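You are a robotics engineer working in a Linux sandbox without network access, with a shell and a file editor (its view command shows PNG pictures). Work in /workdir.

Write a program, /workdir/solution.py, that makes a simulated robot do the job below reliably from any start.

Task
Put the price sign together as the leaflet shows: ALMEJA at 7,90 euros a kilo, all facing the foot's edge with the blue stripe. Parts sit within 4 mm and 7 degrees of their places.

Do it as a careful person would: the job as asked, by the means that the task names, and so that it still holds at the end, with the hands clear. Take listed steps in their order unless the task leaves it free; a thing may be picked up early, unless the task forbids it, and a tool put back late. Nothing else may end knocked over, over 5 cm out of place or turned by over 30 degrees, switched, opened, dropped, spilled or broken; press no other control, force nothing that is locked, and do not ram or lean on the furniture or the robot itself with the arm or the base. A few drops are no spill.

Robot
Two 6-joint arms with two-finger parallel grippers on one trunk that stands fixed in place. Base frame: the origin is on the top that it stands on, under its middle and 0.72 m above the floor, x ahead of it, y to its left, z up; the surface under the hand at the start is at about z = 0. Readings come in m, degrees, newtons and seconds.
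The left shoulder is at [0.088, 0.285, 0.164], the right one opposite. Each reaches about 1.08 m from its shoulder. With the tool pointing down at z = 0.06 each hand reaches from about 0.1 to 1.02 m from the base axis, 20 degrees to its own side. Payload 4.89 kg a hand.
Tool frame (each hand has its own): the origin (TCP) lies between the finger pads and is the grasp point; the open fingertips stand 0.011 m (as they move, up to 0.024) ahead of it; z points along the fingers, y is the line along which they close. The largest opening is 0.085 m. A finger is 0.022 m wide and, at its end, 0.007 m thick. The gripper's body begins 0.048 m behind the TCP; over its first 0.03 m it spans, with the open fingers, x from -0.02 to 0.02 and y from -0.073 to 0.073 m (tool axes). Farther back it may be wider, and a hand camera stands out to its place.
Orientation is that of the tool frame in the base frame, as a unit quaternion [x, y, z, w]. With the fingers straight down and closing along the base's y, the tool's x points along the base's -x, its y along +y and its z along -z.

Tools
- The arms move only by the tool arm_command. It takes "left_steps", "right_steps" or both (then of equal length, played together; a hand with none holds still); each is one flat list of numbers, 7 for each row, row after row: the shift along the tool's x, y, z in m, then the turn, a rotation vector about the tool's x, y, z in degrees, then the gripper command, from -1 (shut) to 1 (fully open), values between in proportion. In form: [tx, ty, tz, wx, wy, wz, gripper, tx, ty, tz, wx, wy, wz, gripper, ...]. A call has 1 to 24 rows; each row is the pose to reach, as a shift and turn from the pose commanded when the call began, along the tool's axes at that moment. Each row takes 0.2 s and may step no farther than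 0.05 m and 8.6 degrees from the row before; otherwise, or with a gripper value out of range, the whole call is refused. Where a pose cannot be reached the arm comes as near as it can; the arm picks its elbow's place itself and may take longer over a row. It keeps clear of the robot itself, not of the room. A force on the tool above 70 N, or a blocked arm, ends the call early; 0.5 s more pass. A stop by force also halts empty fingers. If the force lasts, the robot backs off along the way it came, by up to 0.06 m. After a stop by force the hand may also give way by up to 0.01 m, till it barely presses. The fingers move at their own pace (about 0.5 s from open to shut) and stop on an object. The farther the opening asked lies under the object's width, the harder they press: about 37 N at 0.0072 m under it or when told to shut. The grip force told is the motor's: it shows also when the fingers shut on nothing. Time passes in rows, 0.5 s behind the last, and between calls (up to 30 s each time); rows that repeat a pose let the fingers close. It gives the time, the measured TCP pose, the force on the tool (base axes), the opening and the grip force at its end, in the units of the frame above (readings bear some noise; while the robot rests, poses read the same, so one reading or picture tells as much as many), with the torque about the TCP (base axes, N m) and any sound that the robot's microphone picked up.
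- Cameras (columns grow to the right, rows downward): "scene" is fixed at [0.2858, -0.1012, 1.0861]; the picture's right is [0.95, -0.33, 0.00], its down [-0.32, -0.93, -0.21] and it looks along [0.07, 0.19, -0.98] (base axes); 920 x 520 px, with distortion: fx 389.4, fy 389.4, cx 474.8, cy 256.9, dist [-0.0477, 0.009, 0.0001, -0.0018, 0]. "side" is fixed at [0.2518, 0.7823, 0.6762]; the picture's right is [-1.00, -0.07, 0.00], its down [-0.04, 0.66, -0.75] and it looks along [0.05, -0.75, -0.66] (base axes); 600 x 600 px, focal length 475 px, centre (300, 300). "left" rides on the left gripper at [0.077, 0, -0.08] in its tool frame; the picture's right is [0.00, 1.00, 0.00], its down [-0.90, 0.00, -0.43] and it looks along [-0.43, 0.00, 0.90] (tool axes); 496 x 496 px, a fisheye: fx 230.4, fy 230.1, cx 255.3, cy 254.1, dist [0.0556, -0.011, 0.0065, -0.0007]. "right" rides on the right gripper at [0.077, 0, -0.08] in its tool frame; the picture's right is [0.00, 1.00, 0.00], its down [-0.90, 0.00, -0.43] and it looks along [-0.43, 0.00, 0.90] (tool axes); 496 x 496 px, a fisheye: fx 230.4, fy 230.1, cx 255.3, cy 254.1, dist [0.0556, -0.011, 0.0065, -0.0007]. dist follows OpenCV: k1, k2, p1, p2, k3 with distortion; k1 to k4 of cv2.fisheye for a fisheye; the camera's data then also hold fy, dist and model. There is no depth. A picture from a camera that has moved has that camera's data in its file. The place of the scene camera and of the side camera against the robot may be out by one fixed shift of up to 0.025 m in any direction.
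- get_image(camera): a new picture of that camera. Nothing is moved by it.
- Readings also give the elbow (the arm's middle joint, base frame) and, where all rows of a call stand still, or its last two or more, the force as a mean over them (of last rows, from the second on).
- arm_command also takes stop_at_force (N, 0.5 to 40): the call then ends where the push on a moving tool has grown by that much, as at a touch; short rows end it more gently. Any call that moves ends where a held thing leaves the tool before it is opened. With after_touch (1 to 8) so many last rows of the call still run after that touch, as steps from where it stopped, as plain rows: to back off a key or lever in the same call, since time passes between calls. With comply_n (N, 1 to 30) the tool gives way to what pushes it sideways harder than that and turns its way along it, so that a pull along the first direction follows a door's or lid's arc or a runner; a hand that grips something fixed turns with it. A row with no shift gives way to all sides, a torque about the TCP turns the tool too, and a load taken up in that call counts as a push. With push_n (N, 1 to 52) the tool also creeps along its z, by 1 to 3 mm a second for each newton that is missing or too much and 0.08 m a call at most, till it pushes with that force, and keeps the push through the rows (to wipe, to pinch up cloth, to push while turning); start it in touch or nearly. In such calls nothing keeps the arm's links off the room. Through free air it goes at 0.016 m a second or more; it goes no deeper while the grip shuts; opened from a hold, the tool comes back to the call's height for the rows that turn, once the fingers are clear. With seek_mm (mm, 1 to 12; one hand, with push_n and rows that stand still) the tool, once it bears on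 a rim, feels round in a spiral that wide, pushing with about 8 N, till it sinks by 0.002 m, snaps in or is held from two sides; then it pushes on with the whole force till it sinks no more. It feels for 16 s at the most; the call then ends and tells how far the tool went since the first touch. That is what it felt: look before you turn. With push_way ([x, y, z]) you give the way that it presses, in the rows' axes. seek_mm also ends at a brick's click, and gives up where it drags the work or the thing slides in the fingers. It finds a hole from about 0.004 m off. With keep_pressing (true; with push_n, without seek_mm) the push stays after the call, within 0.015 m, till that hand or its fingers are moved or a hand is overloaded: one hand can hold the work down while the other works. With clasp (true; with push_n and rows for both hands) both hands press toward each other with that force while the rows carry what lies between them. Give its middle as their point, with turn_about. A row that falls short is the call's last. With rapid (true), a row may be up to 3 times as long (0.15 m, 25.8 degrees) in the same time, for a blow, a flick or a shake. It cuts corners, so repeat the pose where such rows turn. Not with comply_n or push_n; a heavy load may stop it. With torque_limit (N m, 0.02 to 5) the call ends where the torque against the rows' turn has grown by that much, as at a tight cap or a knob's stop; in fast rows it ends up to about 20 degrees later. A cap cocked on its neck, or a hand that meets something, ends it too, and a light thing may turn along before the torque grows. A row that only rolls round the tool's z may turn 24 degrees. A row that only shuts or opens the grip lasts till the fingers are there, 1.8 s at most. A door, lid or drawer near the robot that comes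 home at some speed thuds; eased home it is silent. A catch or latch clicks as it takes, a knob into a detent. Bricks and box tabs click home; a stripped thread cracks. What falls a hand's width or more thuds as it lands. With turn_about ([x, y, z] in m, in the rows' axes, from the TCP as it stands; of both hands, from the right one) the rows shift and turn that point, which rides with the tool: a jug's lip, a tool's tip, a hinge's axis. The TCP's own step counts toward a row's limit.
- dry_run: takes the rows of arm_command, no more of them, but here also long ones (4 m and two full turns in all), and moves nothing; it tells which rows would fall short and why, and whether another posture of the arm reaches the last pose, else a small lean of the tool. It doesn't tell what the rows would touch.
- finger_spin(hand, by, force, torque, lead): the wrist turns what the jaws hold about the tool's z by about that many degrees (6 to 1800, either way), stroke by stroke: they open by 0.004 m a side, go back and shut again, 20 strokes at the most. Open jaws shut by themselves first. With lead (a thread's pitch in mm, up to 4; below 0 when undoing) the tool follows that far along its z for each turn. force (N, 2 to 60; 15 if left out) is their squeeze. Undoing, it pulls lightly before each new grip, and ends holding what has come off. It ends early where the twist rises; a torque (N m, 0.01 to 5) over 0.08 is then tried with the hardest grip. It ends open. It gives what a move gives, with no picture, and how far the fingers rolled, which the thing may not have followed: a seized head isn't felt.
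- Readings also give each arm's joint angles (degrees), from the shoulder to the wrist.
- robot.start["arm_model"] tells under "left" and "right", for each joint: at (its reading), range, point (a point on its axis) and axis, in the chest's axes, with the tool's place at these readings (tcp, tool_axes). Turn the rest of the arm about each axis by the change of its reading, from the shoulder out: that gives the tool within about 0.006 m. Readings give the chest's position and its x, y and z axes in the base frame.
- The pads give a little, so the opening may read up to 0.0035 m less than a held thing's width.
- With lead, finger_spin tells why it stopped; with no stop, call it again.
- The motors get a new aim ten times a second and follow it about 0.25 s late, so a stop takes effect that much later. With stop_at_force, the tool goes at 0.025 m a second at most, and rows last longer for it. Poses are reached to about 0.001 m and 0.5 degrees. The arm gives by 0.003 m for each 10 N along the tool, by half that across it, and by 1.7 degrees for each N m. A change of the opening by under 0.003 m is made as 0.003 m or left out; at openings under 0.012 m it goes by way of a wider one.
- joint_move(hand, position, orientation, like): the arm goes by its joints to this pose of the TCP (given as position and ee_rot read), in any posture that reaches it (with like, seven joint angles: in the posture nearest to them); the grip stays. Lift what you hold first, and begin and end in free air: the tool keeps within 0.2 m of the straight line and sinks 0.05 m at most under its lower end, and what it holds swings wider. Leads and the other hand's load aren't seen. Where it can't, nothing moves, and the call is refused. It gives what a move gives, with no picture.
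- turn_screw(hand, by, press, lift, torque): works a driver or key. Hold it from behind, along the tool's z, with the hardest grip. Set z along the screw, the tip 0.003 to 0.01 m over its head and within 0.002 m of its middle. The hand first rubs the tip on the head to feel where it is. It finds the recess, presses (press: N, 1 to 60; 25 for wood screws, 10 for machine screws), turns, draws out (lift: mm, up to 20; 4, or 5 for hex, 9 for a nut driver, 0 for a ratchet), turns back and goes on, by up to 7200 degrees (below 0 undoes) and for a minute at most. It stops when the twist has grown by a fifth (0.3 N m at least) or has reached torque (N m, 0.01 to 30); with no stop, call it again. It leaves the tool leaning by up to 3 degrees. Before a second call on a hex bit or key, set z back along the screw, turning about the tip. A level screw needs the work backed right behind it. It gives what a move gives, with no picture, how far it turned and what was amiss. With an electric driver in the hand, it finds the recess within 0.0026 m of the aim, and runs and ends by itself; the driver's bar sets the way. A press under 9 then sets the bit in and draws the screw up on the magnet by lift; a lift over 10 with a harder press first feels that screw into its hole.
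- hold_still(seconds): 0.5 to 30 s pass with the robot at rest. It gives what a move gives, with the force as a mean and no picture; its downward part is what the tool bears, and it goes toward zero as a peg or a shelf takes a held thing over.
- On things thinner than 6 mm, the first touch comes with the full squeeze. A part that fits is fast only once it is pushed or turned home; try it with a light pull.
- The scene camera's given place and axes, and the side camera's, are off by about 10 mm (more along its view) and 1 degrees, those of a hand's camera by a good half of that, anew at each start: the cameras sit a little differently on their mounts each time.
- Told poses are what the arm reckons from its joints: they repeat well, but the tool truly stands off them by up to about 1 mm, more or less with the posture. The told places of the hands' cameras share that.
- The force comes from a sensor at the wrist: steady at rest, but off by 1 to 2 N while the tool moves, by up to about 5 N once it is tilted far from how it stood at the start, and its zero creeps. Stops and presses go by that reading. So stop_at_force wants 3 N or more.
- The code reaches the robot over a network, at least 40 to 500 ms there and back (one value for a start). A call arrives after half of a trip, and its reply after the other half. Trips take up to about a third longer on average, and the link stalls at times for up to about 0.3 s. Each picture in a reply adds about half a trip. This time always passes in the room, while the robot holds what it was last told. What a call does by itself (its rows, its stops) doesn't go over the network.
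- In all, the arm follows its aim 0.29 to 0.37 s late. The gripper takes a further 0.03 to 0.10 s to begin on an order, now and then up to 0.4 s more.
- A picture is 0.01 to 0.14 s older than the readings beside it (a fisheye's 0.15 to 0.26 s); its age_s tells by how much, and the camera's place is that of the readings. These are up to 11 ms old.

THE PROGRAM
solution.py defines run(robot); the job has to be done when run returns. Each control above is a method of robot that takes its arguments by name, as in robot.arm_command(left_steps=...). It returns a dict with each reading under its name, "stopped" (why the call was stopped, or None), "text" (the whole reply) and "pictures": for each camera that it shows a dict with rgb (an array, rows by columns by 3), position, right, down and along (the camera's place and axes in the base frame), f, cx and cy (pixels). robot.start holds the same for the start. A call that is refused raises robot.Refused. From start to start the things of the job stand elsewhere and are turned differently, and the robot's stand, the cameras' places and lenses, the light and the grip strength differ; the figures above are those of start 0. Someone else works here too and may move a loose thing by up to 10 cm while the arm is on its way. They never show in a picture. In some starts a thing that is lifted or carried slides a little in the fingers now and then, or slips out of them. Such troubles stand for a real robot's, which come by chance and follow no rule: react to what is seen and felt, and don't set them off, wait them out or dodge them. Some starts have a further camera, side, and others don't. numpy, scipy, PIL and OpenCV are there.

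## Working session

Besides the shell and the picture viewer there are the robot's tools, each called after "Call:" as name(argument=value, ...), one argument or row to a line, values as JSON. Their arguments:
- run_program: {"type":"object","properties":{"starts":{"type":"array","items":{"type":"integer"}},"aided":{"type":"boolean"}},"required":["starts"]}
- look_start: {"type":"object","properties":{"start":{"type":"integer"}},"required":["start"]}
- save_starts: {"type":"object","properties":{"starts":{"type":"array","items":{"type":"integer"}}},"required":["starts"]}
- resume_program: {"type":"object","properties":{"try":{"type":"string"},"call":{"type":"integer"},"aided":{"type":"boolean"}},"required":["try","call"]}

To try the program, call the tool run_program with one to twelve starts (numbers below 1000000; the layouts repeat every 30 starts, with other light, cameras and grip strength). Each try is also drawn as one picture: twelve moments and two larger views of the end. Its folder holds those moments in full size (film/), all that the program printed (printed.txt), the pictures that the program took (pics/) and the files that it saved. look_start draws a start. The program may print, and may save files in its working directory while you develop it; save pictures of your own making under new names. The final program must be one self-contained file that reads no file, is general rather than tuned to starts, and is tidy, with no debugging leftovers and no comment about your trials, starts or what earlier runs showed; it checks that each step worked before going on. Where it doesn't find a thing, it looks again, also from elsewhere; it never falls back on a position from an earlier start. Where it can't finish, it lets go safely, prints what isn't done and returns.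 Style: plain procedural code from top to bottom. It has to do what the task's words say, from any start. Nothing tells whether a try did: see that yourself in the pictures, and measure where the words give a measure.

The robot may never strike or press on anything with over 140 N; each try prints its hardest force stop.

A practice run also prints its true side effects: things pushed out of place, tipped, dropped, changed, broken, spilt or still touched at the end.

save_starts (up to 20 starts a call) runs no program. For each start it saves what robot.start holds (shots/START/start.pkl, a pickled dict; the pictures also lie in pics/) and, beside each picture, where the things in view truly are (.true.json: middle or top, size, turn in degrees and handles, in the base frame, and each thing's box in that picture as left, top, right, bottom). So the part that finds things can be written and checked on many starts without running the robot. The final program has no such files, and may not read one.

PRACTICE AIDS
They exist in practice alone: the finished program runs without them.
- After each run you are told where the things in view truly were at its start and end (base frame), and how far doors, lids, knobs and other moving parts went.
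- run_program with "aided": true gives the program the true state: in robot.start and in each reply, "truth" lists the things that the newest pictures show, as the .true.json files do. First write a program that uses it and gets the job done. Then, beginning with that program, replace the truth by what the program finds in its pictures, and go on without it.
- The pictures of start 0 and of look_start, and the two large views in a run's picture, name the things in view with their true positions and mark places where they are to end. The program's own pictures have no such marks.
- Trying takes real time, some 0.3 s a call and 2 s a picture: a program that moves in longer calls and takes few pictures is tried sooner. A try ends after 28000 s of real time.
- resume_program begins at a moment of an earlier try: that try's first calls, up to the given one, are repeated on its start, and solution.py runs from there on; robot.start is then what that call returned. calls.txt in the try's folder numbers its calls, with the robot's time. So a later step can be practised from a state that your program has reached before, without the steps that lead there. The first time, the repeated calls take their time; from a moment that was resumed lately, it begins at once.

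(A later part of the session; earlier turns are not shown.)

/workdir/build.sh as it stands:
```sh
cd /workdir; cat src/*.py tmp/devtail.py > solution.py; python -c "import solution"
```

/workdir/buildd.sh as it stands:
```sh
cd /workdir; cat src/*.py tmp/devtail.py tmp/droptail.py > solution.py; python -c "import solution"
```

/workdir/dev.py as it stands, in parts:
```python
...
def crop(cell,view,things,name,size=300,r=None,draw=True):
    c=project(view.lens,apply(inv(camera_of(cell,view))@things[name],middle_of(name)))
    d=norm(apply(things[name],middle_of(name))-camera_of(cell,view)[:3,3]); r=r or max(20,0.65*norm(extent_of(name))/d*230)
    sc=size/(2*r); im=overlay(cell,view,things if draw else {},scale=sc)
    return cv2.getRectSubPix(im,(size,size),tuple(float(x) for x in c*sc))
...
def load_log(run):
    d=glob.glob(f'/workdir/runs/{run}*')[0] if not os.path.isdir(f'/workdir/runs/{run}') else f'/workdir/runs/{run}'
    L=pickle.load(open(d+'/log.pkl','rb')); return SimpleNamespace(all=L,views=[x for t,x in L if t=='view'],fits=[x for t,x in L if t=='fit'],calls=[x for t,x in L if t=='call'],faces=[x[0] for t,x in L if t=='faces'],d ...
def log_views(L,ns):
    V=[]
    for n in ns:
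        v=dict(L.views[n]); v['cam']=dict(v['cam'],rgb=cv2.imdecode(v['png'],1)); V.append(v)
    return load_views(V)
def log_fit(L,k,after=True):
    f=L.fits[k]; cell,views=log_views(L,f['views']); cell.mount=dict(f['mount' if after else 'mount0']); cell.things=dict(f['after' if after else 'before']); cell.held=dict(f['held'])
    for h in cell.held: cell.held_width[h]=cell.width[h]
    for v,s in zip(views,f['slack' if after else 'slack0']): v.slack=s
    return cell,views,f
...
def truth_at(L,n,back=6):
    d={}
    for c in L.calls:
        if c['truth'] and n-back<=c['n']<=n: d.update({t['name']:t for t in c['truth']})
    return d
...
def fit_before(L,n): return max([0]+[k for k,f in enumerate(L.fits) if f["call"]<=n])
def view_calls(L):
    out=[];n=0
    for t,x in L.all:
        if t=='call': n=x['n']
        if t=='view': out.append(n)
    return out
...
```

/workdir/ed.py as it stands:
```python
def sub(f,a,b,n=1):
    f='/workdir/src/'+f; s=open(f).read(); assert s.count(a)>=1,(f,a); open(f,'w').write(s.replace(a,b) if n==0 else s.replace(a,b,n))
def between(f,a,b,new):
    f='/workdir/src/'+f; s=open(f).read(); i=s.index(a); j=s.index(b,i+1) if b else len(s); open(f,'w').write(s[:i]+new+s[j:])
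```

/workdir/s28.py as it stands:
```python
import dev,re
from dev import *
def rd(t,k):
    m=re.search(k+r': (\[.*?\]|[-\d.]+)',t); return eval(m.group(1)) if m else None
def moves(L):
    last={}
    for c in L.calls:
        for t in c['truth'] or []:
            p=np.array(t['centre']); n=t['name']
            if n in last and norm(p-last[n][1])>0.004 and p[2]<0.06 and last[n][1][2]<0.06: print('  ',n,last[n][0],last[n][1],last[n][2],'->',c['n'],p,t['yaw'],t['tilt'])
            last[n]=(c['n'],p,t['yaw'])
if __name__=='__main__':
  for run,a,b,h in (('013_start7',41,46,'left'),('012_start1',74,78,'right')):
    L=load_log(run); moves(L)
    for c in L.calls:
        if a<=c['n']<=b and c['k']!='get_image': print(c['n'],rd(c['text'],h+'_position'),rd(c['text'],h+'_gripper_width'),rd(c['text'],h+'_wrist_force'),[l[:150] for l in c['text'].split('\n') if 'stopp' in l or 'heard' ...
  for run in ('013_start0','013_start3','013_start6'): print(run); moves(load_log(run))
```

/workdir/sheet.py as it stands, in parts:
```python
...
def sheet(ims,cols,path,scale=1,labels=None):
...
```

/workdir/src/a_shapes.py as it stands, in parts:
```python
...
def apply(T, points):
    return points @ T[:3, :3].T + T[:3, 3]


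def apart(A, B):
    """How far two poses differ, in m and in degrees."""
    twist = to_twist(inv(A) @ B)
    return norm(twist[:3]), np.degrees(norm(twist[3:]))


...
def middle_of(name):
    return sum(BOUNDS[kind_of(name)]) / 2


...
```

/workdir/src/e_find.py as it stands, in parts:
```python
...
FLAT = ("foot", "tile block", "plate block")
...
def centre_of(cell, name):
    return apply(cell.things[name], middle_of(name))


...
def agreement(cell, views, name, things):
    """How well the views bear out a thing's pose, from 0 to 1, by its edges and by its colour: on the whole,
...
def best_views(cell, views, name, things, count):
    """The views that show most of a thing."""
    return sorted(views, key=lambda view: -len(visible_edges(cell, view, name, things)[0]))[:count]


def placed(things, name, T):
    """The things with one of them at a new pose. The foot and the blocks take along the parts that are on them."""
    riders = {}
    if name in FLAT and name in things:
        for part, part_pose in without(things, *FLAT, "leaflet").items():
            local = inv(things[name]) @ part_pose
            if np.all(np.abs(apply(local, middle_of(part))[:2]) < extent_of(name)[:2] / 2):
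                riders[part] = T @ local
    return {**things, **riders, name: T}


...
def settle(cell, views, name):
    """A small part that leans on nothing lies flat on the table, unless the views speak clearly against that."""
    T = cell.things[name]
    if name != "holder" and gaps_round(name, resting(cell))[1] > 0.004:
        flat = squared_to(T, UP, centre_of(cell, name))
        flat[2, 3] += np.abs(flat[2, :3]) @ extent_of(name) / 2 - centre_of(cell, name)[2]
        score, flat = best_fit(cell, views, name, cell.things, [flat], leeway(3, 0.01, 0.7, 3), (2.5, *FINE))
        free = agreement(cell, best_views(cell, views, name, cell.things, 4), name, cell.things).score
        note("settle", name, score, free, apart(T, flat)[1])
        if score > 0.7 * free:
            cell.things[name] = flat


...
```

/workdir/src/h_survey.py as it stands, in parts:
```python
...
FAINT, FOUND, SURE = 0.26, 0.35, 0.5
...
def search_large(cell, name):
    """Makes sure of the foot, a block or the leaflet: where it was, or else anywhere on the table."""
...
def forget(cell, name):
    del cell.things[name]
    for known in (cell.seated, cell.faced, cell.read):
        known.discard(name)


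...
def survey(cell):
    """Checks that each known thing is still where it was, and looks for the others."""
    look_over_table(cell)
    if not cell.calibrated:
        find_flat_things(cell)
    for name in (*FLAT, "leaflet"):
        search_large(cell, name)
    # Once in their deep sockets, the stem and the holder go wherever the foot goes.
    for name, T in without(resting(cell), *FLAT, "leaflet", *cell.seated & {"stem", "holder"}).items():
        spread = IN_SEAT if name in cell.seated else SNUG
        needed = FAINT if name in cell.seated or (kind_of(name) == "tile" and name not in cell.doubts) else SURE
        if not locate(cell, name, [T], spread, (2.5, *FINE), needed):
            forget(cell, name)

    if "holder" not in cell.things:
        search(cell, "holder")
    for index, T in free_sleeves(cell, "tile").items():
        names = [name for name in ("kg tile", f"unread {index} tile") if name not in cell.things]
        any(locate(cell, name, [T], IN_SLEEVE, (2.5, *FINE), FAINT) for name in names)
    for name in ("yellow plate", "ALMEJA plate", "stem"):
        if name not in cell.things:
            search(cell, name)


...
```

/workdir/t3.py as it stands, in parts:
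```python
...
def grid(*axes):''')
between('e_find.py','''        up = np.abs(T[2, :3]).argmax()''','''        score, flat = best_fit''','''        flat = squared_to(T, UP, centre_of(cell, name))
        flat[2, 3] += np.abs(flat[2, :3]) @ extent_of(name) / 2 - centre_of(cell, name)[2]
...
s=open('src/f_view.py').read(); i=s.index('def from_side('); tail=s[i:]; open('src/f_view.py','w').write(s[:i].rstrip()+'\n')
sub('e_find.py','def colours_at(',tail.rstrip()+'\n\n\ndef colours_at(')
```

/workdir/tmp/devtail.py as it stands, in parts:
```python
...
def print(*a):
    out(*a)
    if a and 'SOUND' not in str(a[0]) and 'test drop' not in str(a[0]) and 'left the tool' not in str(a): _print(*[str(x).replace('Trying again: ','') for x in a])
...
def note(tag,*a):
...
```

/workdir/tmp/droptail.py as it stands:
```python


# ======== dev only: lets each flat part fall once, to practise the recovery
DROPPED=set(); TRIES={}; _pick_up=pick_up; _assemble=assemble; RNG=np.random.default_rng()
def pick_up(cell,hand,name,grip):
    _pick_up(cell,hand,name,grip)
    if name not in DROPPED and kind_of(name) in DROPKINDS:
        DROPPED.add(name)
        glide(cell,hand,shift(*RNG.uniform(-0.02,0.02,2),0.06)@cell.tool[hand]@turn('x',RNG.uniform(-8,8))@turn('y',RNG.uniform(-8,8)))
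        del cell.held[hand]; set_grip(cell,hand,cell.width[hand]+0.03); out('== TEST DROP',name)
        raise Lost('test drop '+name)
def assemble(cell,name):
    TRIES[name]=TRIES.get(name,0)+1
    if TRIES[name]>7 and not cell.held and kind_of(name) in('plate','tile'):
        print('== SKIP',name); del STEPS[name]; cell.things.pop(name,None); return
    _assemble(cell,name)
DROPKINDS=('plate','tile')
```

```bash
cd /workdir; export OMP_NUM_THREADS=1; cat > e1.py <<'E'
from ed import *
sub('e_find.py','''def placed(things''','''def score_of(cell, views, name):
    return agreement(cell, best_views(cell, views, name, cell.things, 4), name, cell.things).score


def placed(things''')
sub('e_find.py','''        free = agreement(cell, best_views(cell, views, name, cell.things, 4), name, cell.things).score
        note("settle", name, score, free, apart(T, flat)[1])
        if score > 0.7 * free:
''','''        note("settle", name, score, score_of(cell, views, name), apart(T, flat)[1])
        if score > 0.7 * score_of(cell, views, name):
''')
sub('h_survey.py','''    for name in (*FLAT, "leaflet"):
        search_large(cell, name)
''','''    if "holder" in cell.seated and score_of(cell, cell.overview, "foot") > FOUND and score_of(cell, cell.overview, "holder") < 0.05:
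        print("The sign has come apart.")
        for name in cell.seated - {"foot"}:
            forget(cell, name)
    for name in (*FLAT, "leaflet"):
        search_large(cell, name)
''')
E
python e1.py; sed -i "s/; cell.things.pop(name,None); return/; return/; s/TRIES\[name\]>7/TRIES[name]>9/" tmp/droptail.py; sh buildd.sh; cp -r src bak/src_019
```

```text
(no output)
```

Call:
run_program(
  starts=[19,8,20,25],
  aided=true,
)

```text
start 19: the program ran to its end; ended at 2809 s after 917 calls; force stops 0; side effects: none; picture: runs/020_start19/film.png
truly, at the start (base frame, m): sign foot middle [0.292, 0.077, 0.02], turned -172.0 degrees; sign stem middle [0.284, -0.064, 0.006], turned -118.0 degrees; tile holder middle [0.196, -0.158, 0.033], turned -47.0 degrees; clam name plate middle [0.367, -0.285, 0.033], turned -95.0 degrees; seven tile middle [0.314, 0.209, 0.044], turned -84.0 degrees; nine tile middle [0.399, 0.218, 0.044], turned -84.0 degrees; zero tile middle [0.222, 0.273, 0.044], turned -84.0 degrees; kilo tile middle [0.306, 0.282, 0.044], turned -84.0 degrees; leaflet middle [0.589, -0.006, 0.133], turned -94.0 degrees; two tile middle [0.391, 0.292, 0.044], turned -84.0 degrees
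truly, at the end (base frame, m): sign foot middle [0.292, 0.077, 0.02], turned -172.0 degrees; sign stem middle [0.293, 0.07, 0.065], turned -172.0 degrees; tile holder middle [0.291, 0.077, 0.136], turned -172.0 degrees; clam name plate middle [0.289, 0.094, 0.146], turned -172.0 degrees; seven tile middle [0.332, 0.378, 0.003], turned 178.0 degrees; nine tile middle [0.316, 0.063, 0.199], turned -172.0 degrees; zero tile middle [0.271, 0.057, 0.199], turned -172.0 degrees; kilo tile middle [0.29, 0.377, 0.003], turned -3.0 degrees; two tile middle [0.392, 0.292, 0.044], turned -83.0 degrees; mussel name plate middle [0.282, -0.277, 0.033], turned -95.0 degrees; tile block middle [0.312, 0.245, 0.011], turned -83.0 degrees; plate block middle [0.272, -0.276, 0.02], turned -95.0 degrees
the stem did not go in.
the stem did not go in.
the 7 tile has to wait till the other tiles have made room.
the 0 tile is not to be seen.
the kg tile has to wait till the other tiles have made room.
there was no good grip on the 7 tile.
the left hand did not get the 7 tile.
the left hand did not get the 7 tile.
the left hand did not get the 7 tile.
the left hand did not get the 7 tile.
the left hand did not get the 7 tile.
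the left hand did not get the 7 tile.
== SKIP 7 tile
there was no good grip on the kg tile.
there was no good grip on the kg tile.
there was no good grip on the kg tile.
the left hand did not get the kg tile.
the left hand did not get the kg tile.
the left hand did not get the kg tile.
the left hand did not get the kg tile.
== SKIP kg tile
The sign is put together.
cpu 390 pics 261 calls 917

start 8: the program ran to its end; ended at 1758 s after 577 calls; force stops 0; side effects: none; picture: runs/020_start8/film.png
truly, at the start (base frame, m): sign foot middle [0.199, -0.042, 0.02], turned -7.0 degrees; sign stem middle [0.246, -0.173, 0.006], turned -95.0 degrees; tile holder middle [0.181, -0.263, 0.028], turned 41.0 degrees; clam name plate middle [0.434, -0.417, 0.033], turned -103.0 degrees; seven tile middle [0.257, 0.139, 0.044], turned -109.0 degrees; nine tile middle [0.338, 0.112, 0.044], turned -109.0 degrees; zero tile middle [0.201, 0.237, 0.044], turned -109.0 degrees; kilo tile middle [0.281, 0.209, 0.044], turned -109.0 degrees; leaflet middle [0.57, -0.008, 0.133], turned -85.0 degrees; two tile middle [0.362, 0.182, 0.044], turned -109.0 degrees; tile block middle [0.269, 0.174, 0.011], turned -109.0 degrees; mussel name plate middle [0.351, -0.398, 0.033], turned -103.0 degrees; four tile middle [0.177, 0.167, 0.044], turned -109.0 degrees; plate block middle [0.341, -0.395, 0.02], turned -103.0 degrees
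truly, at the end (base frame, m): sign foot middle [0.199, -0.042, 0.02], turned -7.0 degrees; sign stem middle [0.2, -0.035, 0.065], turned -7.0 degrees; tile holder middle [0.199, -0.042, 0.136], turned -7.0 degrees; clam name plate middle [0.197, -0.059, 0.146], turned -7.0 degrees; seven tile middle [0.134, -0.017, 0.199], turned -7.0 degrees; nine tile middle [0.179, -0.022, 0.199], turned -7.0 degrees; zero tile middle [0.223, -0.028, 0.199], turned -7.0 degrees; kilo tile middle [0.268, -0.033, 0.199], turned -7.0 degrees; mussel name plate middle [0.349, -0.397, 0.033], turned -103.0 degrees; plate block middle [0.339, -0.395, 0.02], turned -103.0 degrees; two tile middle [0.356, 0.19, 0.044], turned -107.0 degrees
the kg tile has to wait till the other tiles have made room.
there was no good grip on the kg tile.
The sign is put together.
cpu 232 pics 154 calls 577

start 20: the program ran to its end; ended at 1716 s after 613 calls; force stops 0; side effects: none; picture: runs/020_start20/film.png
truly, at the start (base frame, m): sign foot middle [0.355, 0.009, 0.02], turned -173.0 degrees; sign stem middle [0.339, -0.093, 0.006], turned -89.0 degrees; tile holder middle [0.068, -0.171, 0.024], turned 87.0 degrees; clam name plate middle [0.362, -0.306, 0.033], turned -112.0 degrees; seven tile middle [0.301, 0.209, 0.044], turned -57.0 degrees; nine tile middle [0.373, 0.255, 0.044], turned -57.0 degrees; zero tile middle [0.19, 0.225, 0.044], turned -57.0 degrees; kilo tile middle [0.261, 0.271, 0.044], turned -57.0 degrees; leaflet middle [0.599, 0.181, 0.133], turned -87.0 degrees; two tile middle [0.333, 0.317, 0.044], turned -57.0 degrees; mussel name plate middle [0.284, -0.273, 0.033], turned -112.0 degrees; plate block middle [0.274, -0.27, 0.02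], turned -112.0 degrees; tile block middle [0.281, 0.24, 0.011], turned -57.0 degrees; four tile middle [0.23, 0.163, 0.044], turned -57.0 degrees
truly, at the end (base frame, m): sign foot middle [0.355, 0.009, 0.02], turned -173.0 degrees; sign stem middle [0.356, 0.002, 0.065], turned -173.0 degrees; tile holder middle [0.355, 0.009, 0.136], turned -173.0 degrees; clam name plate middle [0.352, 0.025, 0.146], turned -173.0 degrees; seven tile middle [0.424, 0.0, 0.199], turned -173.0 degrees; nine tile middle [0.379, -0.005, 0.199], turned -173.0 degrees; zero tile middle [0.335, -0.01, 0.199], turned -173.0 degrees; kilo tile middle [0.29, -0.016, 0.199], turned -173.0 degrees; two tile middle [0.334, 0.317, 0.044], turned -57.0 degrees; leaflet middle [0.599, 0.181, 0.133], turned -87.0 degrees; mussel name plate middle [0.28, -0.272, 0.033], turned -112.0 degrees; plate block middle [0.275, -0.27, 0.02], turned -112.0 degrees; tile block middle [0.282, 0.24, 0.011], turned -57.0 degrees
the ALMEJA plate is not where it should be.
the ALMEJA plate is not where it should be.
the 0 tile has to wait till the other tiles have made room.
there was no good grip on the 0 tile.
there was no good grip on the 0 tile.
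The sign is put together.
cpu 236 pics 169 calls 613

start 25: the program ran to its end; ended at 2425 s after 807 calls; force stops 0; side effects: ps stand on the floor; ps mussel on the floor; picture: runs/020_start25/film.png
truly, at the start (base frame, m): sign foot middle [0.244, -0.151, 0.02], turned 5.0 degrees; sign stem middle [0.298, -0.265, 0.006], turned -93.0 degrees; tile holder middle [0.212, -0.645, 0.026], turned 136.0 degrees; clam name plate middle [0.379, -0.444, 0.033], turned -62.0 degrees; seven tile middle [0.328, 0.033, 0.044], turned -102.0 degrees; nine tile middle [0.411, 0.015, 0.044], turned -102.0 degrees; zero tile middle [0.261, 0.124, 0.044], turned -102.0 degrees; kilo tile middle [0.344, 0.105, 0.044], turned -102.0 degrees; leaflet middle [0.581, -0.16, 0.133], turned -91.0 degrees; two tile middle [0.427, 0.087, 0.044], turned -102.0 degrees; tile block middle [0.336, 0.069, 0.011], turned -102.0 degrees; four tile middle [0.245, 0.051, 0.044], turned -102.0 degrees; mussel name plate middle [0.304, -0.484, 0.033], turned -62.0 degrees; plate block middle [0.295, -0.489, 0.02], turned -62.0 degrees
truly, at the end (base frame, m): sign foot middle [0.33, -0.158, 0.02], turned 7.0 degrees; sign stem middle [0.329, -0.151, 0.065], turned 7.0 degrees; tile holder middle [0.33, -0.158, 0.136], turned 6.0 degrees; clam name plate middle [0.331, -0.175, 0.146], turned 6.0 degrees; seven tile middle [0.262, -0.149, 0.199], turned 6.0 degrees; nine tile middle [0.306, -0.144, 0.199], turned 6.0 degrees; zero tile middle [0.351, -0.139, 0.199], turned 6.0 degrees; kilo tile middle [0.395, -0.134, 0.199], turned 6.0 degrees; leaflet middle [0.581, -0.16, 0.133], turned -91.0 degrees
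the foot has been moved.
the plate block is not to be seen.
the plate block is not to be seen.
the plate block is not to be seen.
the plate block is not to be seen.
the plate block is not to be seen.
the plate block is not to be seen.
there was no good grip on the ALMEJA plate.
the ALMEJA plate slipped out of the right hand.
the 9 tile is not where it should be.
the 9 tile slipped out of the right hand.
the plate block is not to be seen.
the kg tile slipped out of the right hand.
The sign is put together.
cpu 341 pics 247 calls 807
```

```bash
cd /workdir; sh build.sh; cut -c1-220 runs/020_start25/notes.txt | grep -v "^#[0-9]* \(print\|figure\)" | sed -n 1,62p
```

```text
#32 plan stem right w24 at[ 0  2 52] lean15 => w24 at[ 0 -3 73] lean15
#35 TROUBLE foot:0.57 leaflet:0.69 holder:0.68 ALMEJA plate:0.71 stem:0.55 stem:0.55 foot:0.25/0.20 settle:0.55/0.53/2 settle:0.31/0.55/4 stem:0.59/0.51 ~foot:0.06/0.01
Trying again: the foot has been moved.
#53 plan stem right w24 at[ 0 -2 52] lean30 -> w24 at[ 0 -2 52] lean120
#59 closed stem 0.0004414 0.0241 0.024 foot:0.00 foot:0.55 leaflet:0.70 holder:0.68 ALMEJA plate:0.65 stem:0.49 stem:0.50 stem:0.50 settle:0.49/0.50/0 settle:0.33/0.33/0 stem:0.53/0.20 ~foot:0.67/0.58 ~plate block:0.46/0
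#67 held stem [1.3, -1.3, 1.8, -0.6, 0.3, -1.0]
#67 high stem [1.0, 1.6, 68.0, 0.5, -0.6, 0.5] stem:0.35/0.31 foot:0.62/0.50 ~tile block:0.56/0.38 ~foot:0.62/0.50 ~plate block:0.57/0.53 ~holder:0.67/0.64
#73 held stem [1.0, -0.5, 0.1, -0.3, 0.1, 0.2]
#73 low stem [-1.0, -0.7, 32.5, -0.3, 0.7, 0.2] stem:0.40/0.30 foot:0.54/0.45
#75 aim 0 0 -0.001386
#79 done stem [-0.1, 0.4, 0.8, 0.4, 0.0, 0.4] foot:0.49/0.42 stem:0.38/0.31
#79 plan holder right w18 at[ 0 -7 33] lean3 -> w18 at[ 0 -7 33] lean90
#88 closed holder 0.0007273 0.0168 0.0176 holder:0.59/0.54 ~plate block:0.58/0.37 ~holder:0.60/0.63
#100 held holder [-1.1, 0.8, 0.8, -0.0, 1.0, 0.0]
#100 high holder [-0.2, 0.9, 74.3, -0.1, 0.2, 1.3] holder:0.56/0.40 foot:0.59/0.54 ~foot:0.59/0.54 ~plate block:0.55/0.48 ~tile block:0.54/0.40
#107 held holder [1.2, -0.8, -0.1, 0.1, -0.8, -0.0]
#107 low holder [-0.6, -0.7, 31.2, 0.1, -0.2, -1.5] holder:0.56/0.48 foot:0.55/0.51
#109 aim 0 0 0.002468
#113 done holder [-0.9, -1.1, 1.8, -0.2, 0.1, 0.6] foot:0.58/0.51 holder:0.57/0.45
#118 plan ALMEJA plate right w6 at[ 0  0 25] lean15 -> w6 at[ 0  0 25] lean15
#124 closed ALMEJA plate 0.0002562 0.0059 0.006 ALMEJA plate:0.89/0.92 ~plate block:0.74/0.69
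#128 SOUND heard: thud, thud, thud
== TEST DROP ALMEJA plate
#128 TROUBLE
Trying again: test drop ALMEJA plate.
#129 SOUND heard: thud
#146 TROUBLE foot:0.57
Trying again: the plate block is not to be seen.
#166 TROUBLE foot:0.56
Trying again: the plate block is not to be seen.
#184 TROUBLE foot:0.56
Trying again: the plate block is not to be seen.
#202 TROUBLE foot:0.60
Trying again: the plate block is not to be seen.
#220 TROUBLE foot:0.60
Trying again: the plate block is not to be seen.
#239 TROUBLE foot:0.55
Trying again: the plate block is not to be seen.
#263 drag ALMEJA plate right [0.082 0.037 0.   ] 26.37
#272 TROUBLE
Trying again: there was no good grip on the ALMEJA plate.
#296 plan ALMEJA plate right w46 at[ 0  1 23] lean30 => w6 at[-35   0  25] lean0
#303 floor 0.0007128 settle:0.78/0.79/0 wayup:0.79/0.53 ALMEJA plate:0.88/0.70
#305 closed ALMEJA plate 0.0008382 0.0455 0.046
#307 STOP stopped in row 5 (right hand): the held thing left the tool; the comma
#307 TROUBLE
Trying again: the ALMEJA plate slipped out of the right hand.
#330 plan ALMEJA plate right w46 at[ 0  1 23] lean30 => w6 at[-35   0  25] lean0
#339 floor 0.0005927 settle:0.79/0.79/0 wayup:0.79/0.55 ALMEJA plate:0.88/0.71
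#341 closed ALMEJA plate 0.0009722 0.0455 0.046
#350 held ALMEJA plate [-2.6, 2.5, 1.0, 1.6, -0.2, -0.5]
#353 closed ALMEJA plate 0.000774 0.0059 0.006 wayup:0.73/0.48 ALMEJA plate:0.79/0.67
#361 held ALMEJA plate [-2.2, -0.4, -0.7, 0.7, 0.4, 0.2]
#361 high ALMEJA plate [0.7, 0.5, 70.3, -0.7, 0.2, -0.4] wayup:0.75/0.44 ALMEJA plate:0.82/0.70 holder:0.60/0.55 ~tile block:0.61/0.54 ~foot:0.66/0.66 ~holder:0.59/0.55
#367 held ALMEJA plate [-1.1, -0.5, 1.1, -0.1, 2.3, -0.0]
#367 low ALMEJA plate [-1.1, -0.5, 17.2, -0.1, 2.3, -0.2] wayup:0.75/0.46 ALMEJA plate:0.81/0.70 holder:0.63/0.56
#369 aim 0 0 0.00995
#370 aim 0 0 -7.25e-06
#374 done ALMEJA plate [-0.3, 0.4, -0.3, 1.1, 0.1, 0.1] holder:0.57/0.56 wayup:0.67/0.43 ALMEJA plate:0.74/0.61
#379 plan 7 tile right w6 at[ 0  0 44] lean15 -> w6 at[ 0  0 44] lean15
#387 closed 7 tile 0.001123 0.0059 0.006 7 tile:0.43/0.44 ~tile block:0.63/0.62 ~plate block:0.77/0.77
#391 SOUND heard: thud
```

```bash
cd /workdir; cut -c1-200 runs/020_start19/notes.txt | grep -v "^#[0-9]* \(print\|figure\)" | sed -n 1,8p;  grep "aim" runs/020_start19/notes.txt | head -24 | cut -c1-28 | paste - - - - - -; grep -n "stem \[" runs/020_start19/notes.txt | cut -c1-150; cut -c1-200 runs/020_start19/notes.txt | grep -B4 "did not get" | head -44
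```

```text
#33 plan stem left w24 at[ 0  2 52] lean15 -> w24 at[ 0  2 52] lean105
#42 closed stem 0.0004962 0.024 0.024 foot:0.76 leaflet:0.61 holder:0.72 ALMEJA plate:0.66 stem:0.68 foot:0.69/0.62 settle:0.68/0.66/1 settle:0.58/0.58/0 stem:0.72/0.46 ~holder:0.74/0.63 ~foot:0.63/0.
#50 held stem [-1.3, 0.3, 1.2, -0.7, 0.5, 0.1]
#50 high stem [-1.3, -3.2, 69.6, -1.0, 0.5, -0.4] stem:0.43/0.38 foot:0.64/0.63 ~tile block:0.67/0.67 ~plate block:0.59/0.55 ~foot:0.63/0.62
#58 held stem [1.6, -0.0, -0.1, -0.2, -0.8, 0.4]
#58 low stem [0.6, 0.1, 36.2, 1.0, -0.6, -0.2] stem:0.47/0.44 foot:0.61/0.59
#60 aim 0 0 0.01334
#61 aim 0 0 0.01254
#60 aim 0 0 0.01334	#61 aim 0 0 0.01254	#63 aim 0 1 0.02625	#64 aim 0 1 0.02575	#66 aim 0 -1 0.02716	#67 aim 0 -1 0.02686
#69 aim 1 0 0.02815	#70 aim 1 0 0.02745	#72 aim -1 0 0.02617	#73 aim -1 0 0.01867	#74 aim -1 0 0.01657	#75 aim -1 0 0.01358
#76 aim -1 0 0.01226	#77 aim -1 0 0.01198	#79 aim 1 1 0.02147	#80 aim 1 1 0.02006	#81 aim 1 1 0.01957	#83 aim -1 -1 0.01726
#84 aim -1 -1 0.01627	#86 aim 1 -1 0.02705	#87 aim 1 -1 0.02705	#89 aim -1 1 0.02645	#90 aim -1 1 0.02606	#107 aim 0 0 0.02426
3:#50 held stem [-1.3, 0.3, 1.2, -0.7, 0.5, 0.1]
4:#50 high stem [-1.3, -3.2, 69.6, -1.0, 0.5, -0.4] stem:0.43/0.38 foot:0.64/0.63 ~tile block:0.67/0.67 ~plate block:0.59/0.55 ~foot:0.63/0.62
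5:#58 held stem [1.6, -0.0, -0.1, -0.2, -0.8, 0.4]
6:#58 low stem [0.6, 0.1, 36.2, 1.0, -0.6, -0.2] stem:0.47/0.44 foot:0.61/0.59
33:#98 held stem [-1.8, -2.1, -1.7, 0.3, -2.5, 2.4]
34:#98 high stem [3.7, 4.3, 67.5, 2.5, -2.5, -0.2] stem:0.38/0.28 foot:0.63/0.61 ~tile block:0.67/0.66 ~plate block:0.58/0.53 ~foot:0.62/0.61
35:#105 held stem [-0.8, 0.7, 1.7, -1.0, 3.0, -2.5]
36:#105 low stem [-3.3, -4.0, 36.0, -2.9, 2.7, 0.0] stem:0.48/0.42 foot:0.71/0.67
61:#145 held stem [-1.2, 0.2, 1.1, 1.1, -0.1, -0.2]
62:#145 high stem [-0.6, -0.8, 70.1, -0.3, 0.1, 1.0] stem:0.41/0.38 foot:0.68/0.55 ~tile block:0.66/0.63 ~foot:0.68/0.54
63:#152 held stem [1.8, 0.4, -0.3, 0.0, -0.7, -0.1]
64:#152 low stem [-0.5, 0.1, 36.4, 0.4, -0.1, -0.3] stem:0.46/0.40 foot:0.65/0.59
67:#159 done stem [0.5, 2.3, 5.9, 1.6, -0.3, -0.5] foot:0.62/0.56 stem:0.39/0.35
#538 TROUBLE
Trying again: there was no good grip on the 7 tile.
#559 plan 7 tile left w41 at[ 0  1 22] lean30 => w6 at[ 0  0 52] lean30
#566 TROUBLE foot:0.62 leaflet:0.60 ALMEJA plate:0.76 settle:0.61/0.61/1 settle:0.45/0.45/0 wayup:0.45/0.37 7 tile:0.49/0.42 ~tile block:0.77/0.68 ~foot:0.61/0.56
Trying again: the left hand did not get the 7 tile.
#585 plan 7 tile left w41 at[ 0  1 22] lean30 => w6 at[ 0  0 52] lean45
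#593 TROUBLE foot:0.66 leaflet:0.75 ALMEJA plate:0.71 settle:0.59/0.61/2 settle:0.49/0.49/0 wayup:0.50/0.38 7 tile:0.55/0.44 ~tile block:0.68/0.59
Trying again: the left hand did not get the 7 tile.
#613 plan 7 tile left w41 at[ 0  1 22] lean30 => w6 at[ 0  0 52] lean45
#621 TROUBLE foot:0.63 leaflet:0.59 ALMEJA plate:0.64 settle:0.60/0.61/1 settle:0.52/0.52/1 wayup:0.52/0.39 7 tile:0.57/0.48 ~tile block:0.68/0.60
Trying again: the left hand did not get the 7 tile.
#641 plan 7 tile left w41 at[ 0 -1 54] lean15 => w6 at[ 0  0 44] lean0
#648 TROUBLE foot:0.70 leaflet:0.76 ALMEJA plate:0.72 settle:0.64/0.64/1 settle:0.52/0.52/0 wayup:0.52/0.38 7 tile:0.53/0.50 ~tile block:0.76/0.77
Trying again: the left hand did not get the 7 tile.
#669 plan 7 tile left w41 at[ 0  1 22] lean30 => w6 at[ 0  0 52] lean45
#677 TROUBLE foot:0.69 leaflet:0.65 ALMEJA plate:0.63 settle:0.65/0.65/1 settle:0.57/0.58/1 wayup:0.58/0.45 7 tile:0.60/0.55 ~tile block:0.68/0.60
Trying again: the left hand did not get the 7 tile.
#698 plan 7 tile left w41 at[ 0  1 22] lean30 => w6 at[ 0  0 52] lean45
#706 TROUBLE foot:0.55 leaflet:0.52 ALMEJA plate:0.65 settle:0.63/0.65/2 settle:0.60/0.60/1 wayup:0.60/0.46 7 tile:0.62/0.58 ~tile block:0.68/0.61
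Trying again: the left hand did not get the 7 tile.
--
#781 TROUBLE
Trying again: there was no good grip on the kg tile.
#801 plan kg tile left w41 at[ 0 -1 38] lean30 => w6 at[ 0  0 44] lean0
#808 TROUBLE foot:0.64 leaflet:0.72 ALMEJA plate:0.79 settle:0.65/0.67/1 settle:0.48/0.48/0 wayup:0.48/0.21 kg tile:0.51/0.46 ~tile block:0.70/0.68
Trying again: the left hand did not get the kg tile.
#828 plan kg tile left w41 at[ 0 -1 22] lean30 => w6 at[ 0  0 52] lean45
#836 TROUBLE foot:0.65 leaflet:0.71 ALMEJA plate:0.76 settle:0.68/0.69/1 settle:0.76/0.78/0 wayup:0.76/0.51 kg tile:0.75/0.76 ~tile block:0.60/0.58 ~plate block:0.48/0.45 ~foot:0.62/0.52
Trying again: the left hand did not get the kg tile.
#855 plan kg tile left w41 at[ 0 -1 38] lean30 => w6 at[ 0  0 44] lean0
#863 TROUBLE foot:0.62 leaflet:0.69 ALMEJA plate:0.75 settle:0.66/0.65/1 settle:0.64/0.64/1 wayup:0.63/0.41 kg tile:0.66/0.63
Trying again: the left hand did not get the kg tile.
#882 plan kg tile left w41 at[ 0 -1 38] lean30 => w6 at[ 0  0 44] lean0
#890 TROUBLE foot:0.65 leaflet:0.69 ALMEJA plate:0.71 settle:0.65/0.65/1 settle:0.69/0.70/1 wayup:0.70/0.47 kg tile:0.68/0.71
Trying again: the left hand did not get the kg tile.
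```

```bash
cd /workdir; export OMP_NUM_THREADS=1; cat > t4.py <<'E'
from s37 import *
L=load_log('020_start25')
for c in L.calls:
    if 122<c['n']<131 and c['k']!='get_image':
        t=c['text']; print(c['n'],c['kw'],rd(t,'clock') if 0 else t.split('\n')[0],rd(t,'right_position'),rd(t,'right_wrist_force'),rd(t,'right_gripper_width'),[l for l in t.split('\n') if 'heard' in l or 'stopp' in l])
vc=view_calls(L)
for n in (122,146,166,239,263): print(n,[(k,v['centre'],v['yaw'],v.get('tilt')) for k,v in truth_at(L,n,18).items() if 'plate' in k])
ns=[[i for i,c in enumerate(vc) if c<=124][-1]]+[i for i,c in enumerate(vc) if c>128][:8]
c2,vs=log_views(L,ns)
sheet([v.lens['rgb'] for v in vs],5,'tmp/s.png',0.55,[f'{vc[i]} {v.hand}' for i,v in zip(ns,vs)])
L=load_log('020_start19')
for n in (566,593,648,808):
  for c in L.calls:
    if n-4<c['n']<n and c['k']!='get_image':
        t=c['text']; print(c['n'],c['kw'],rd(t,'left_position'),rd(t,'left_wrist_force'),rd(t,'left_gripper_width'),[l[:120] for l in t.split('\n') if 'heard' in l or 'stopp' in l])
  f=L.fits[fit_before(L,n)]; nm='7 tile' if n<700 else 'kg tile'; print(apply(f['after'][nm],middle_of(nm)).round(4),truth_at(L,n)[TN[nm]])
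E
python t4.py
```

```text
123 {'stop_at_force': 5} clock: 398.5 [0.3835, -0.4499, 0.0604] [0.1, -1.6, 0.9] 0.0185 []
124 {} clock: 400.5 [0.3833, -0.45, 0.0601] [-1.3, -1.9, 0.8] 0.0059 []
125 {'stop_at_force': 15} clock: 402.6 [0.3831, -0.4499, 0.0806] [-0.1, -0.7, -0.1] 0.0059 []
126 {} clock: 404.6 [0.3827, -0.4498, 0.1302] [0.2, -1.5, 0.1] 0.0059 []
127 {} clock: 406.8 [0.3792, -0.4362, 0.1902] [0.1, -1.6, 0.5] 0.0059 []
128 {} clock: 408.8 [0.3792, -0.4361, 0.1901] [0.0, -1.1, 0.8] 0.036 ['heard: thud, thud, thud']
129 {} clock: 413.0 [0.4989, -0.438, 0.3411] [-0.4, -0.4, 0.3] 0.036 ['heard: thud']
130 {} clock: 418.2 [0.4989, -0.438, 0.3411] [-0.3, -0.6, 0.4] 0.036 []
122 [('clam name plate', [0.379, -0.444, 0.033], -62.0, 0), ('mussel name plate', [0.304, -0.484, 0.033], -62.0, 0), ('plate block', [0.295, -0.489, 0.02], -62.0, 0)]
146 [('clam name plate', [0.207, -0.4, 0.003], 99.0, 90)]
166 [('clam name plate', [0.207, -0.4, 0.003], 99.0, 90)]
239 [('clam name plate', [0.207, -0.4, 0.003], 99.0, 90)]
263 [('clam name plate', [0.207, -0.4, 0.003], 99.0, 90)]
563 {} [0.2903, 0.3976, 0.0635] [-0.2, -0.4, -2.3] 0.0532 []
564 {'stop_at_force': 5} [0.2849, 0.3806, 0.0338] [-0.3, -0.8, -0.9] 0.0532 ['stopped in row 10 (left hand): the force on the tool changed by as much as was asked; the commanded pose now lies on the']
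565 {} [0.2849, 0.3807, 0.0338] [-0.1, -0.4, -1.7] 0.0583 []
[0.2834 0.3745 0.0034] {'name': 'seven tile', 'centre': [0.284, 0.373, 0.003], 'size': [0.041, 0.006, 0.065], 'yaw': 164.0, 'tilt': 90, 'foot_top_z': [0.0, 0.006]}
590 {} [0.2901, 0.395, 0.0627] [-0.1, 0.0, -2.0] 0.0532 []
591 {'stop_at_force': 5} [0.2855, 0.3788, 0.0342] [0.5, -0.4, -0.2] 0.0532 ['stopped in row 9 (left hand): the force on the tool changed by as much as was asked; the commanded pose now lies on the ']
592 {} [0.2855, 0.3789, 0.0342] [-0.3, -0.4, -1.8] 0.0583 []
[0.2836 0.3726 0.0034] {'name': 'seven tile', 'centre': [0.283, 0.373, 0.003], 'size': [0.041, 0.006, 0.065], 'yaw': 165.0, 'tilt': 90, 'foot_top_z': [0.0, 0.006]}
645 {} [0.2931, 0.4115, 0.0674] [0.0, -0.5, -1.0] 0.0532 []
646 {'stop_at_force': 5} [0.2907, 0.4034, 0.0323] [0.0, -0.9, 0.6] 0.0532 ['stopped in row 9 (left hand): the force on the tool changed by as much as was asked; the commanded pose now lies on the ']
647 {} [0.2905, 0.4033, 0.0324] [-0.5, -0.8, -1.4] 0.0583 []
[0.2829 0.3746 0.0034] {'name': 'seven tile', 'centre': [0.283, 0.374, 0.003], 'size': [0.041, 0.006, 0.065], 'yaw': 165.0, 'tilt': 90, 'foot_top_z': [0.0, 0.006]}
805 {} [0.2881, 0.3513, 0.0632] [0.3, -1.1, 2.4] 0.0537 []
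806 {'stop_at_force': 5} [0.2902, 0.3716, 0.0291] [0.8, -0.3, 4.1] 0.0539 ['stopped in row 10 (left hand): the force on the tool changed by as much as was asked; the commanded pose now lies on the']
807 {} [0.2898, 0.3714, 0.0289] [0.3, -0.3, 2.4] 0.0587 []
[0.29   0.3794 0.0034] {'name': 'kilo tile', 'centre': [0.29, 0.377, 0.003], 'size': [0.041, 0.006, 0.065], 'yaw': -3.0, 'tilt': 90, 'foot_top_z': [0.0, 0.006]}
```

View /workdir/tmp/s.png

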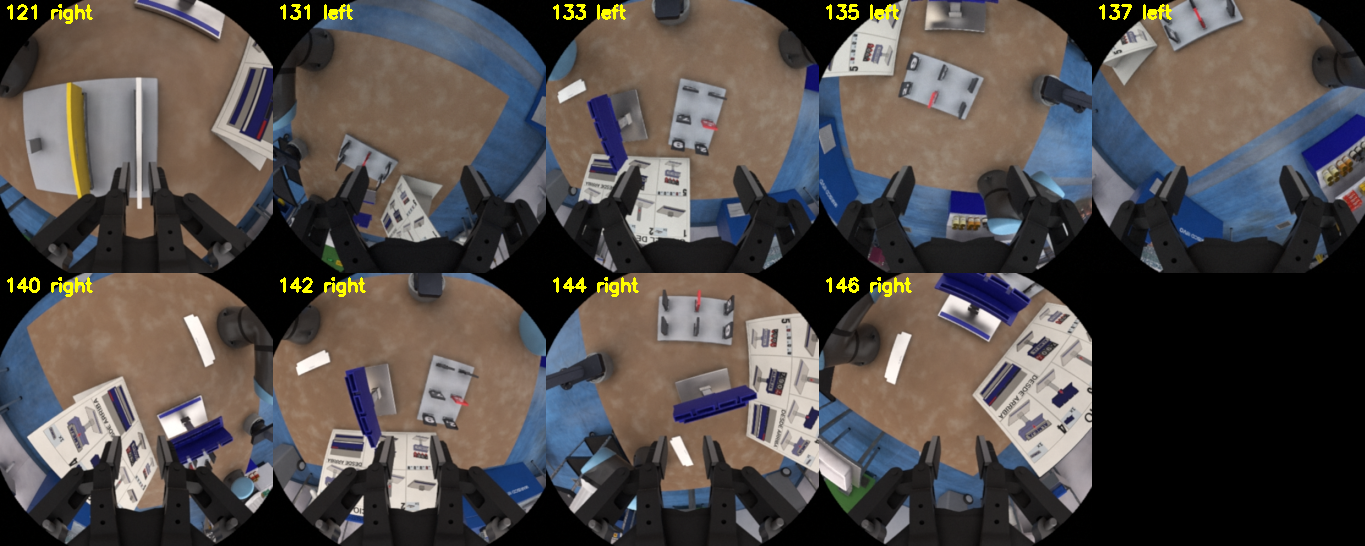

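```bash
cd /workdir; export OMP_NUM_THREADS=1; cat > t4.py <<'E'
from s37 import *
L=load_log('020_start19')
vc=view_calls(L); ims=[];lab=[]
for name,n in (('7 tile',566),('7 tile',648),('stem',58),('stem',105)):
    k=max(k for k,f in enumerate(L.fits) if f['call']<=n and name in f['leeways'])
    cell,views,f=log_fit(L,k)
    for v,i in zip(views,f['views']): ims.append(crop(cell,v,{name:cell.things[name]},name,330,r=170 if 'tile' in name else None)); lab.append(f'#{f["call"]} v{i} {v.hand[0]}')
    print(n,centre_of(cell,name).round(4),cell.things[name][:3,2].round(3),truth_at(L,n,2).get(TN[name]), cell.things['foot'][:3,3].round(4),truth_at(L,n,2).get(TN['foot']))
    if 'tile' in name: print({k:centre_of(cell,k).round(3) for k in cell.things if 'tile' in k})
sheet(ims,4,'tmp/s.png',1,lab)
E
python t4.py
```

```text
566 [0.2834 0.3745 0.0034] [0.271 0.963 0.002] None [2.912e-01 7.760e-02 1.000e-04] None
{'tile block': array([0.312, 0.246, 0.01 ]), '2 tile': array([0.392, 0.292, 0.046]), '4 tile': array([0.231, 0.199, 0.045]), '7 tile': array([0.283, 0.374, 0.003]), '9 tile': array([0.317, 0.064, 0.2  ]), '0 tile': array([0.272, 0.058, 0.2  ])}
648 [0.2829 0.3746 0.0034] [0.262 0.965 0.008] None [0.2912 0.0777 0.0006] None
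{'tile block': array([0.312, 0.246, 0.01 ]), '2 tile': array([0.392, 0.292, 0.045]), '4 tile': array([0.231, 0.199, 0.046]), '7 tile': array([0.283, 0.375, 0.003]), '9 tile': array([0.317, 0.064, 0.2  ]), '0 tile': array([0.272, 0.058, 0.2  ])}
58 [0.2941 0.0707 0.1004] [0.008 0.017 1.   ] {'name': 'sign stem', 'centre': [0.292, 0.07, 0.098], 'size': [0.024, 0.012, 0.105], 'yaw': -172.0, 'tilt': 1, 'foot_top_z': [0.046, 0.151]} [ 0.2933  0.0773 -0.0003] {'name': 'sign foot', 'centre': [0.292, 0.077, 0.02], 'size': [0.17, 0.115, 0.04], 'yaw': -172.0, 'tilt': 0, 'foot_top_z': [0.0, 0.04]}
105 [0.2944 0.0716 0.0996] [-0.039 -0.057  0.998] {'name': 'sign stem', 'centre': [0.293, 0.072, 0.099], 'size': [0.024, 0.012, 0.105], 'yaw': -171.0, 'tilt': 4, 'foot_top_z': [0.046, 0.153]} [ 0.2927  0.0774 -0.0008] {'name': 'sign foot', 'centre': [0.292, 0.077, 0.02], 'size': [0.17, 0.115, 0.04], 'yaw': -172.0, 'tilt': 0, 'foot_top_z': [0.0, 0.04]}
```

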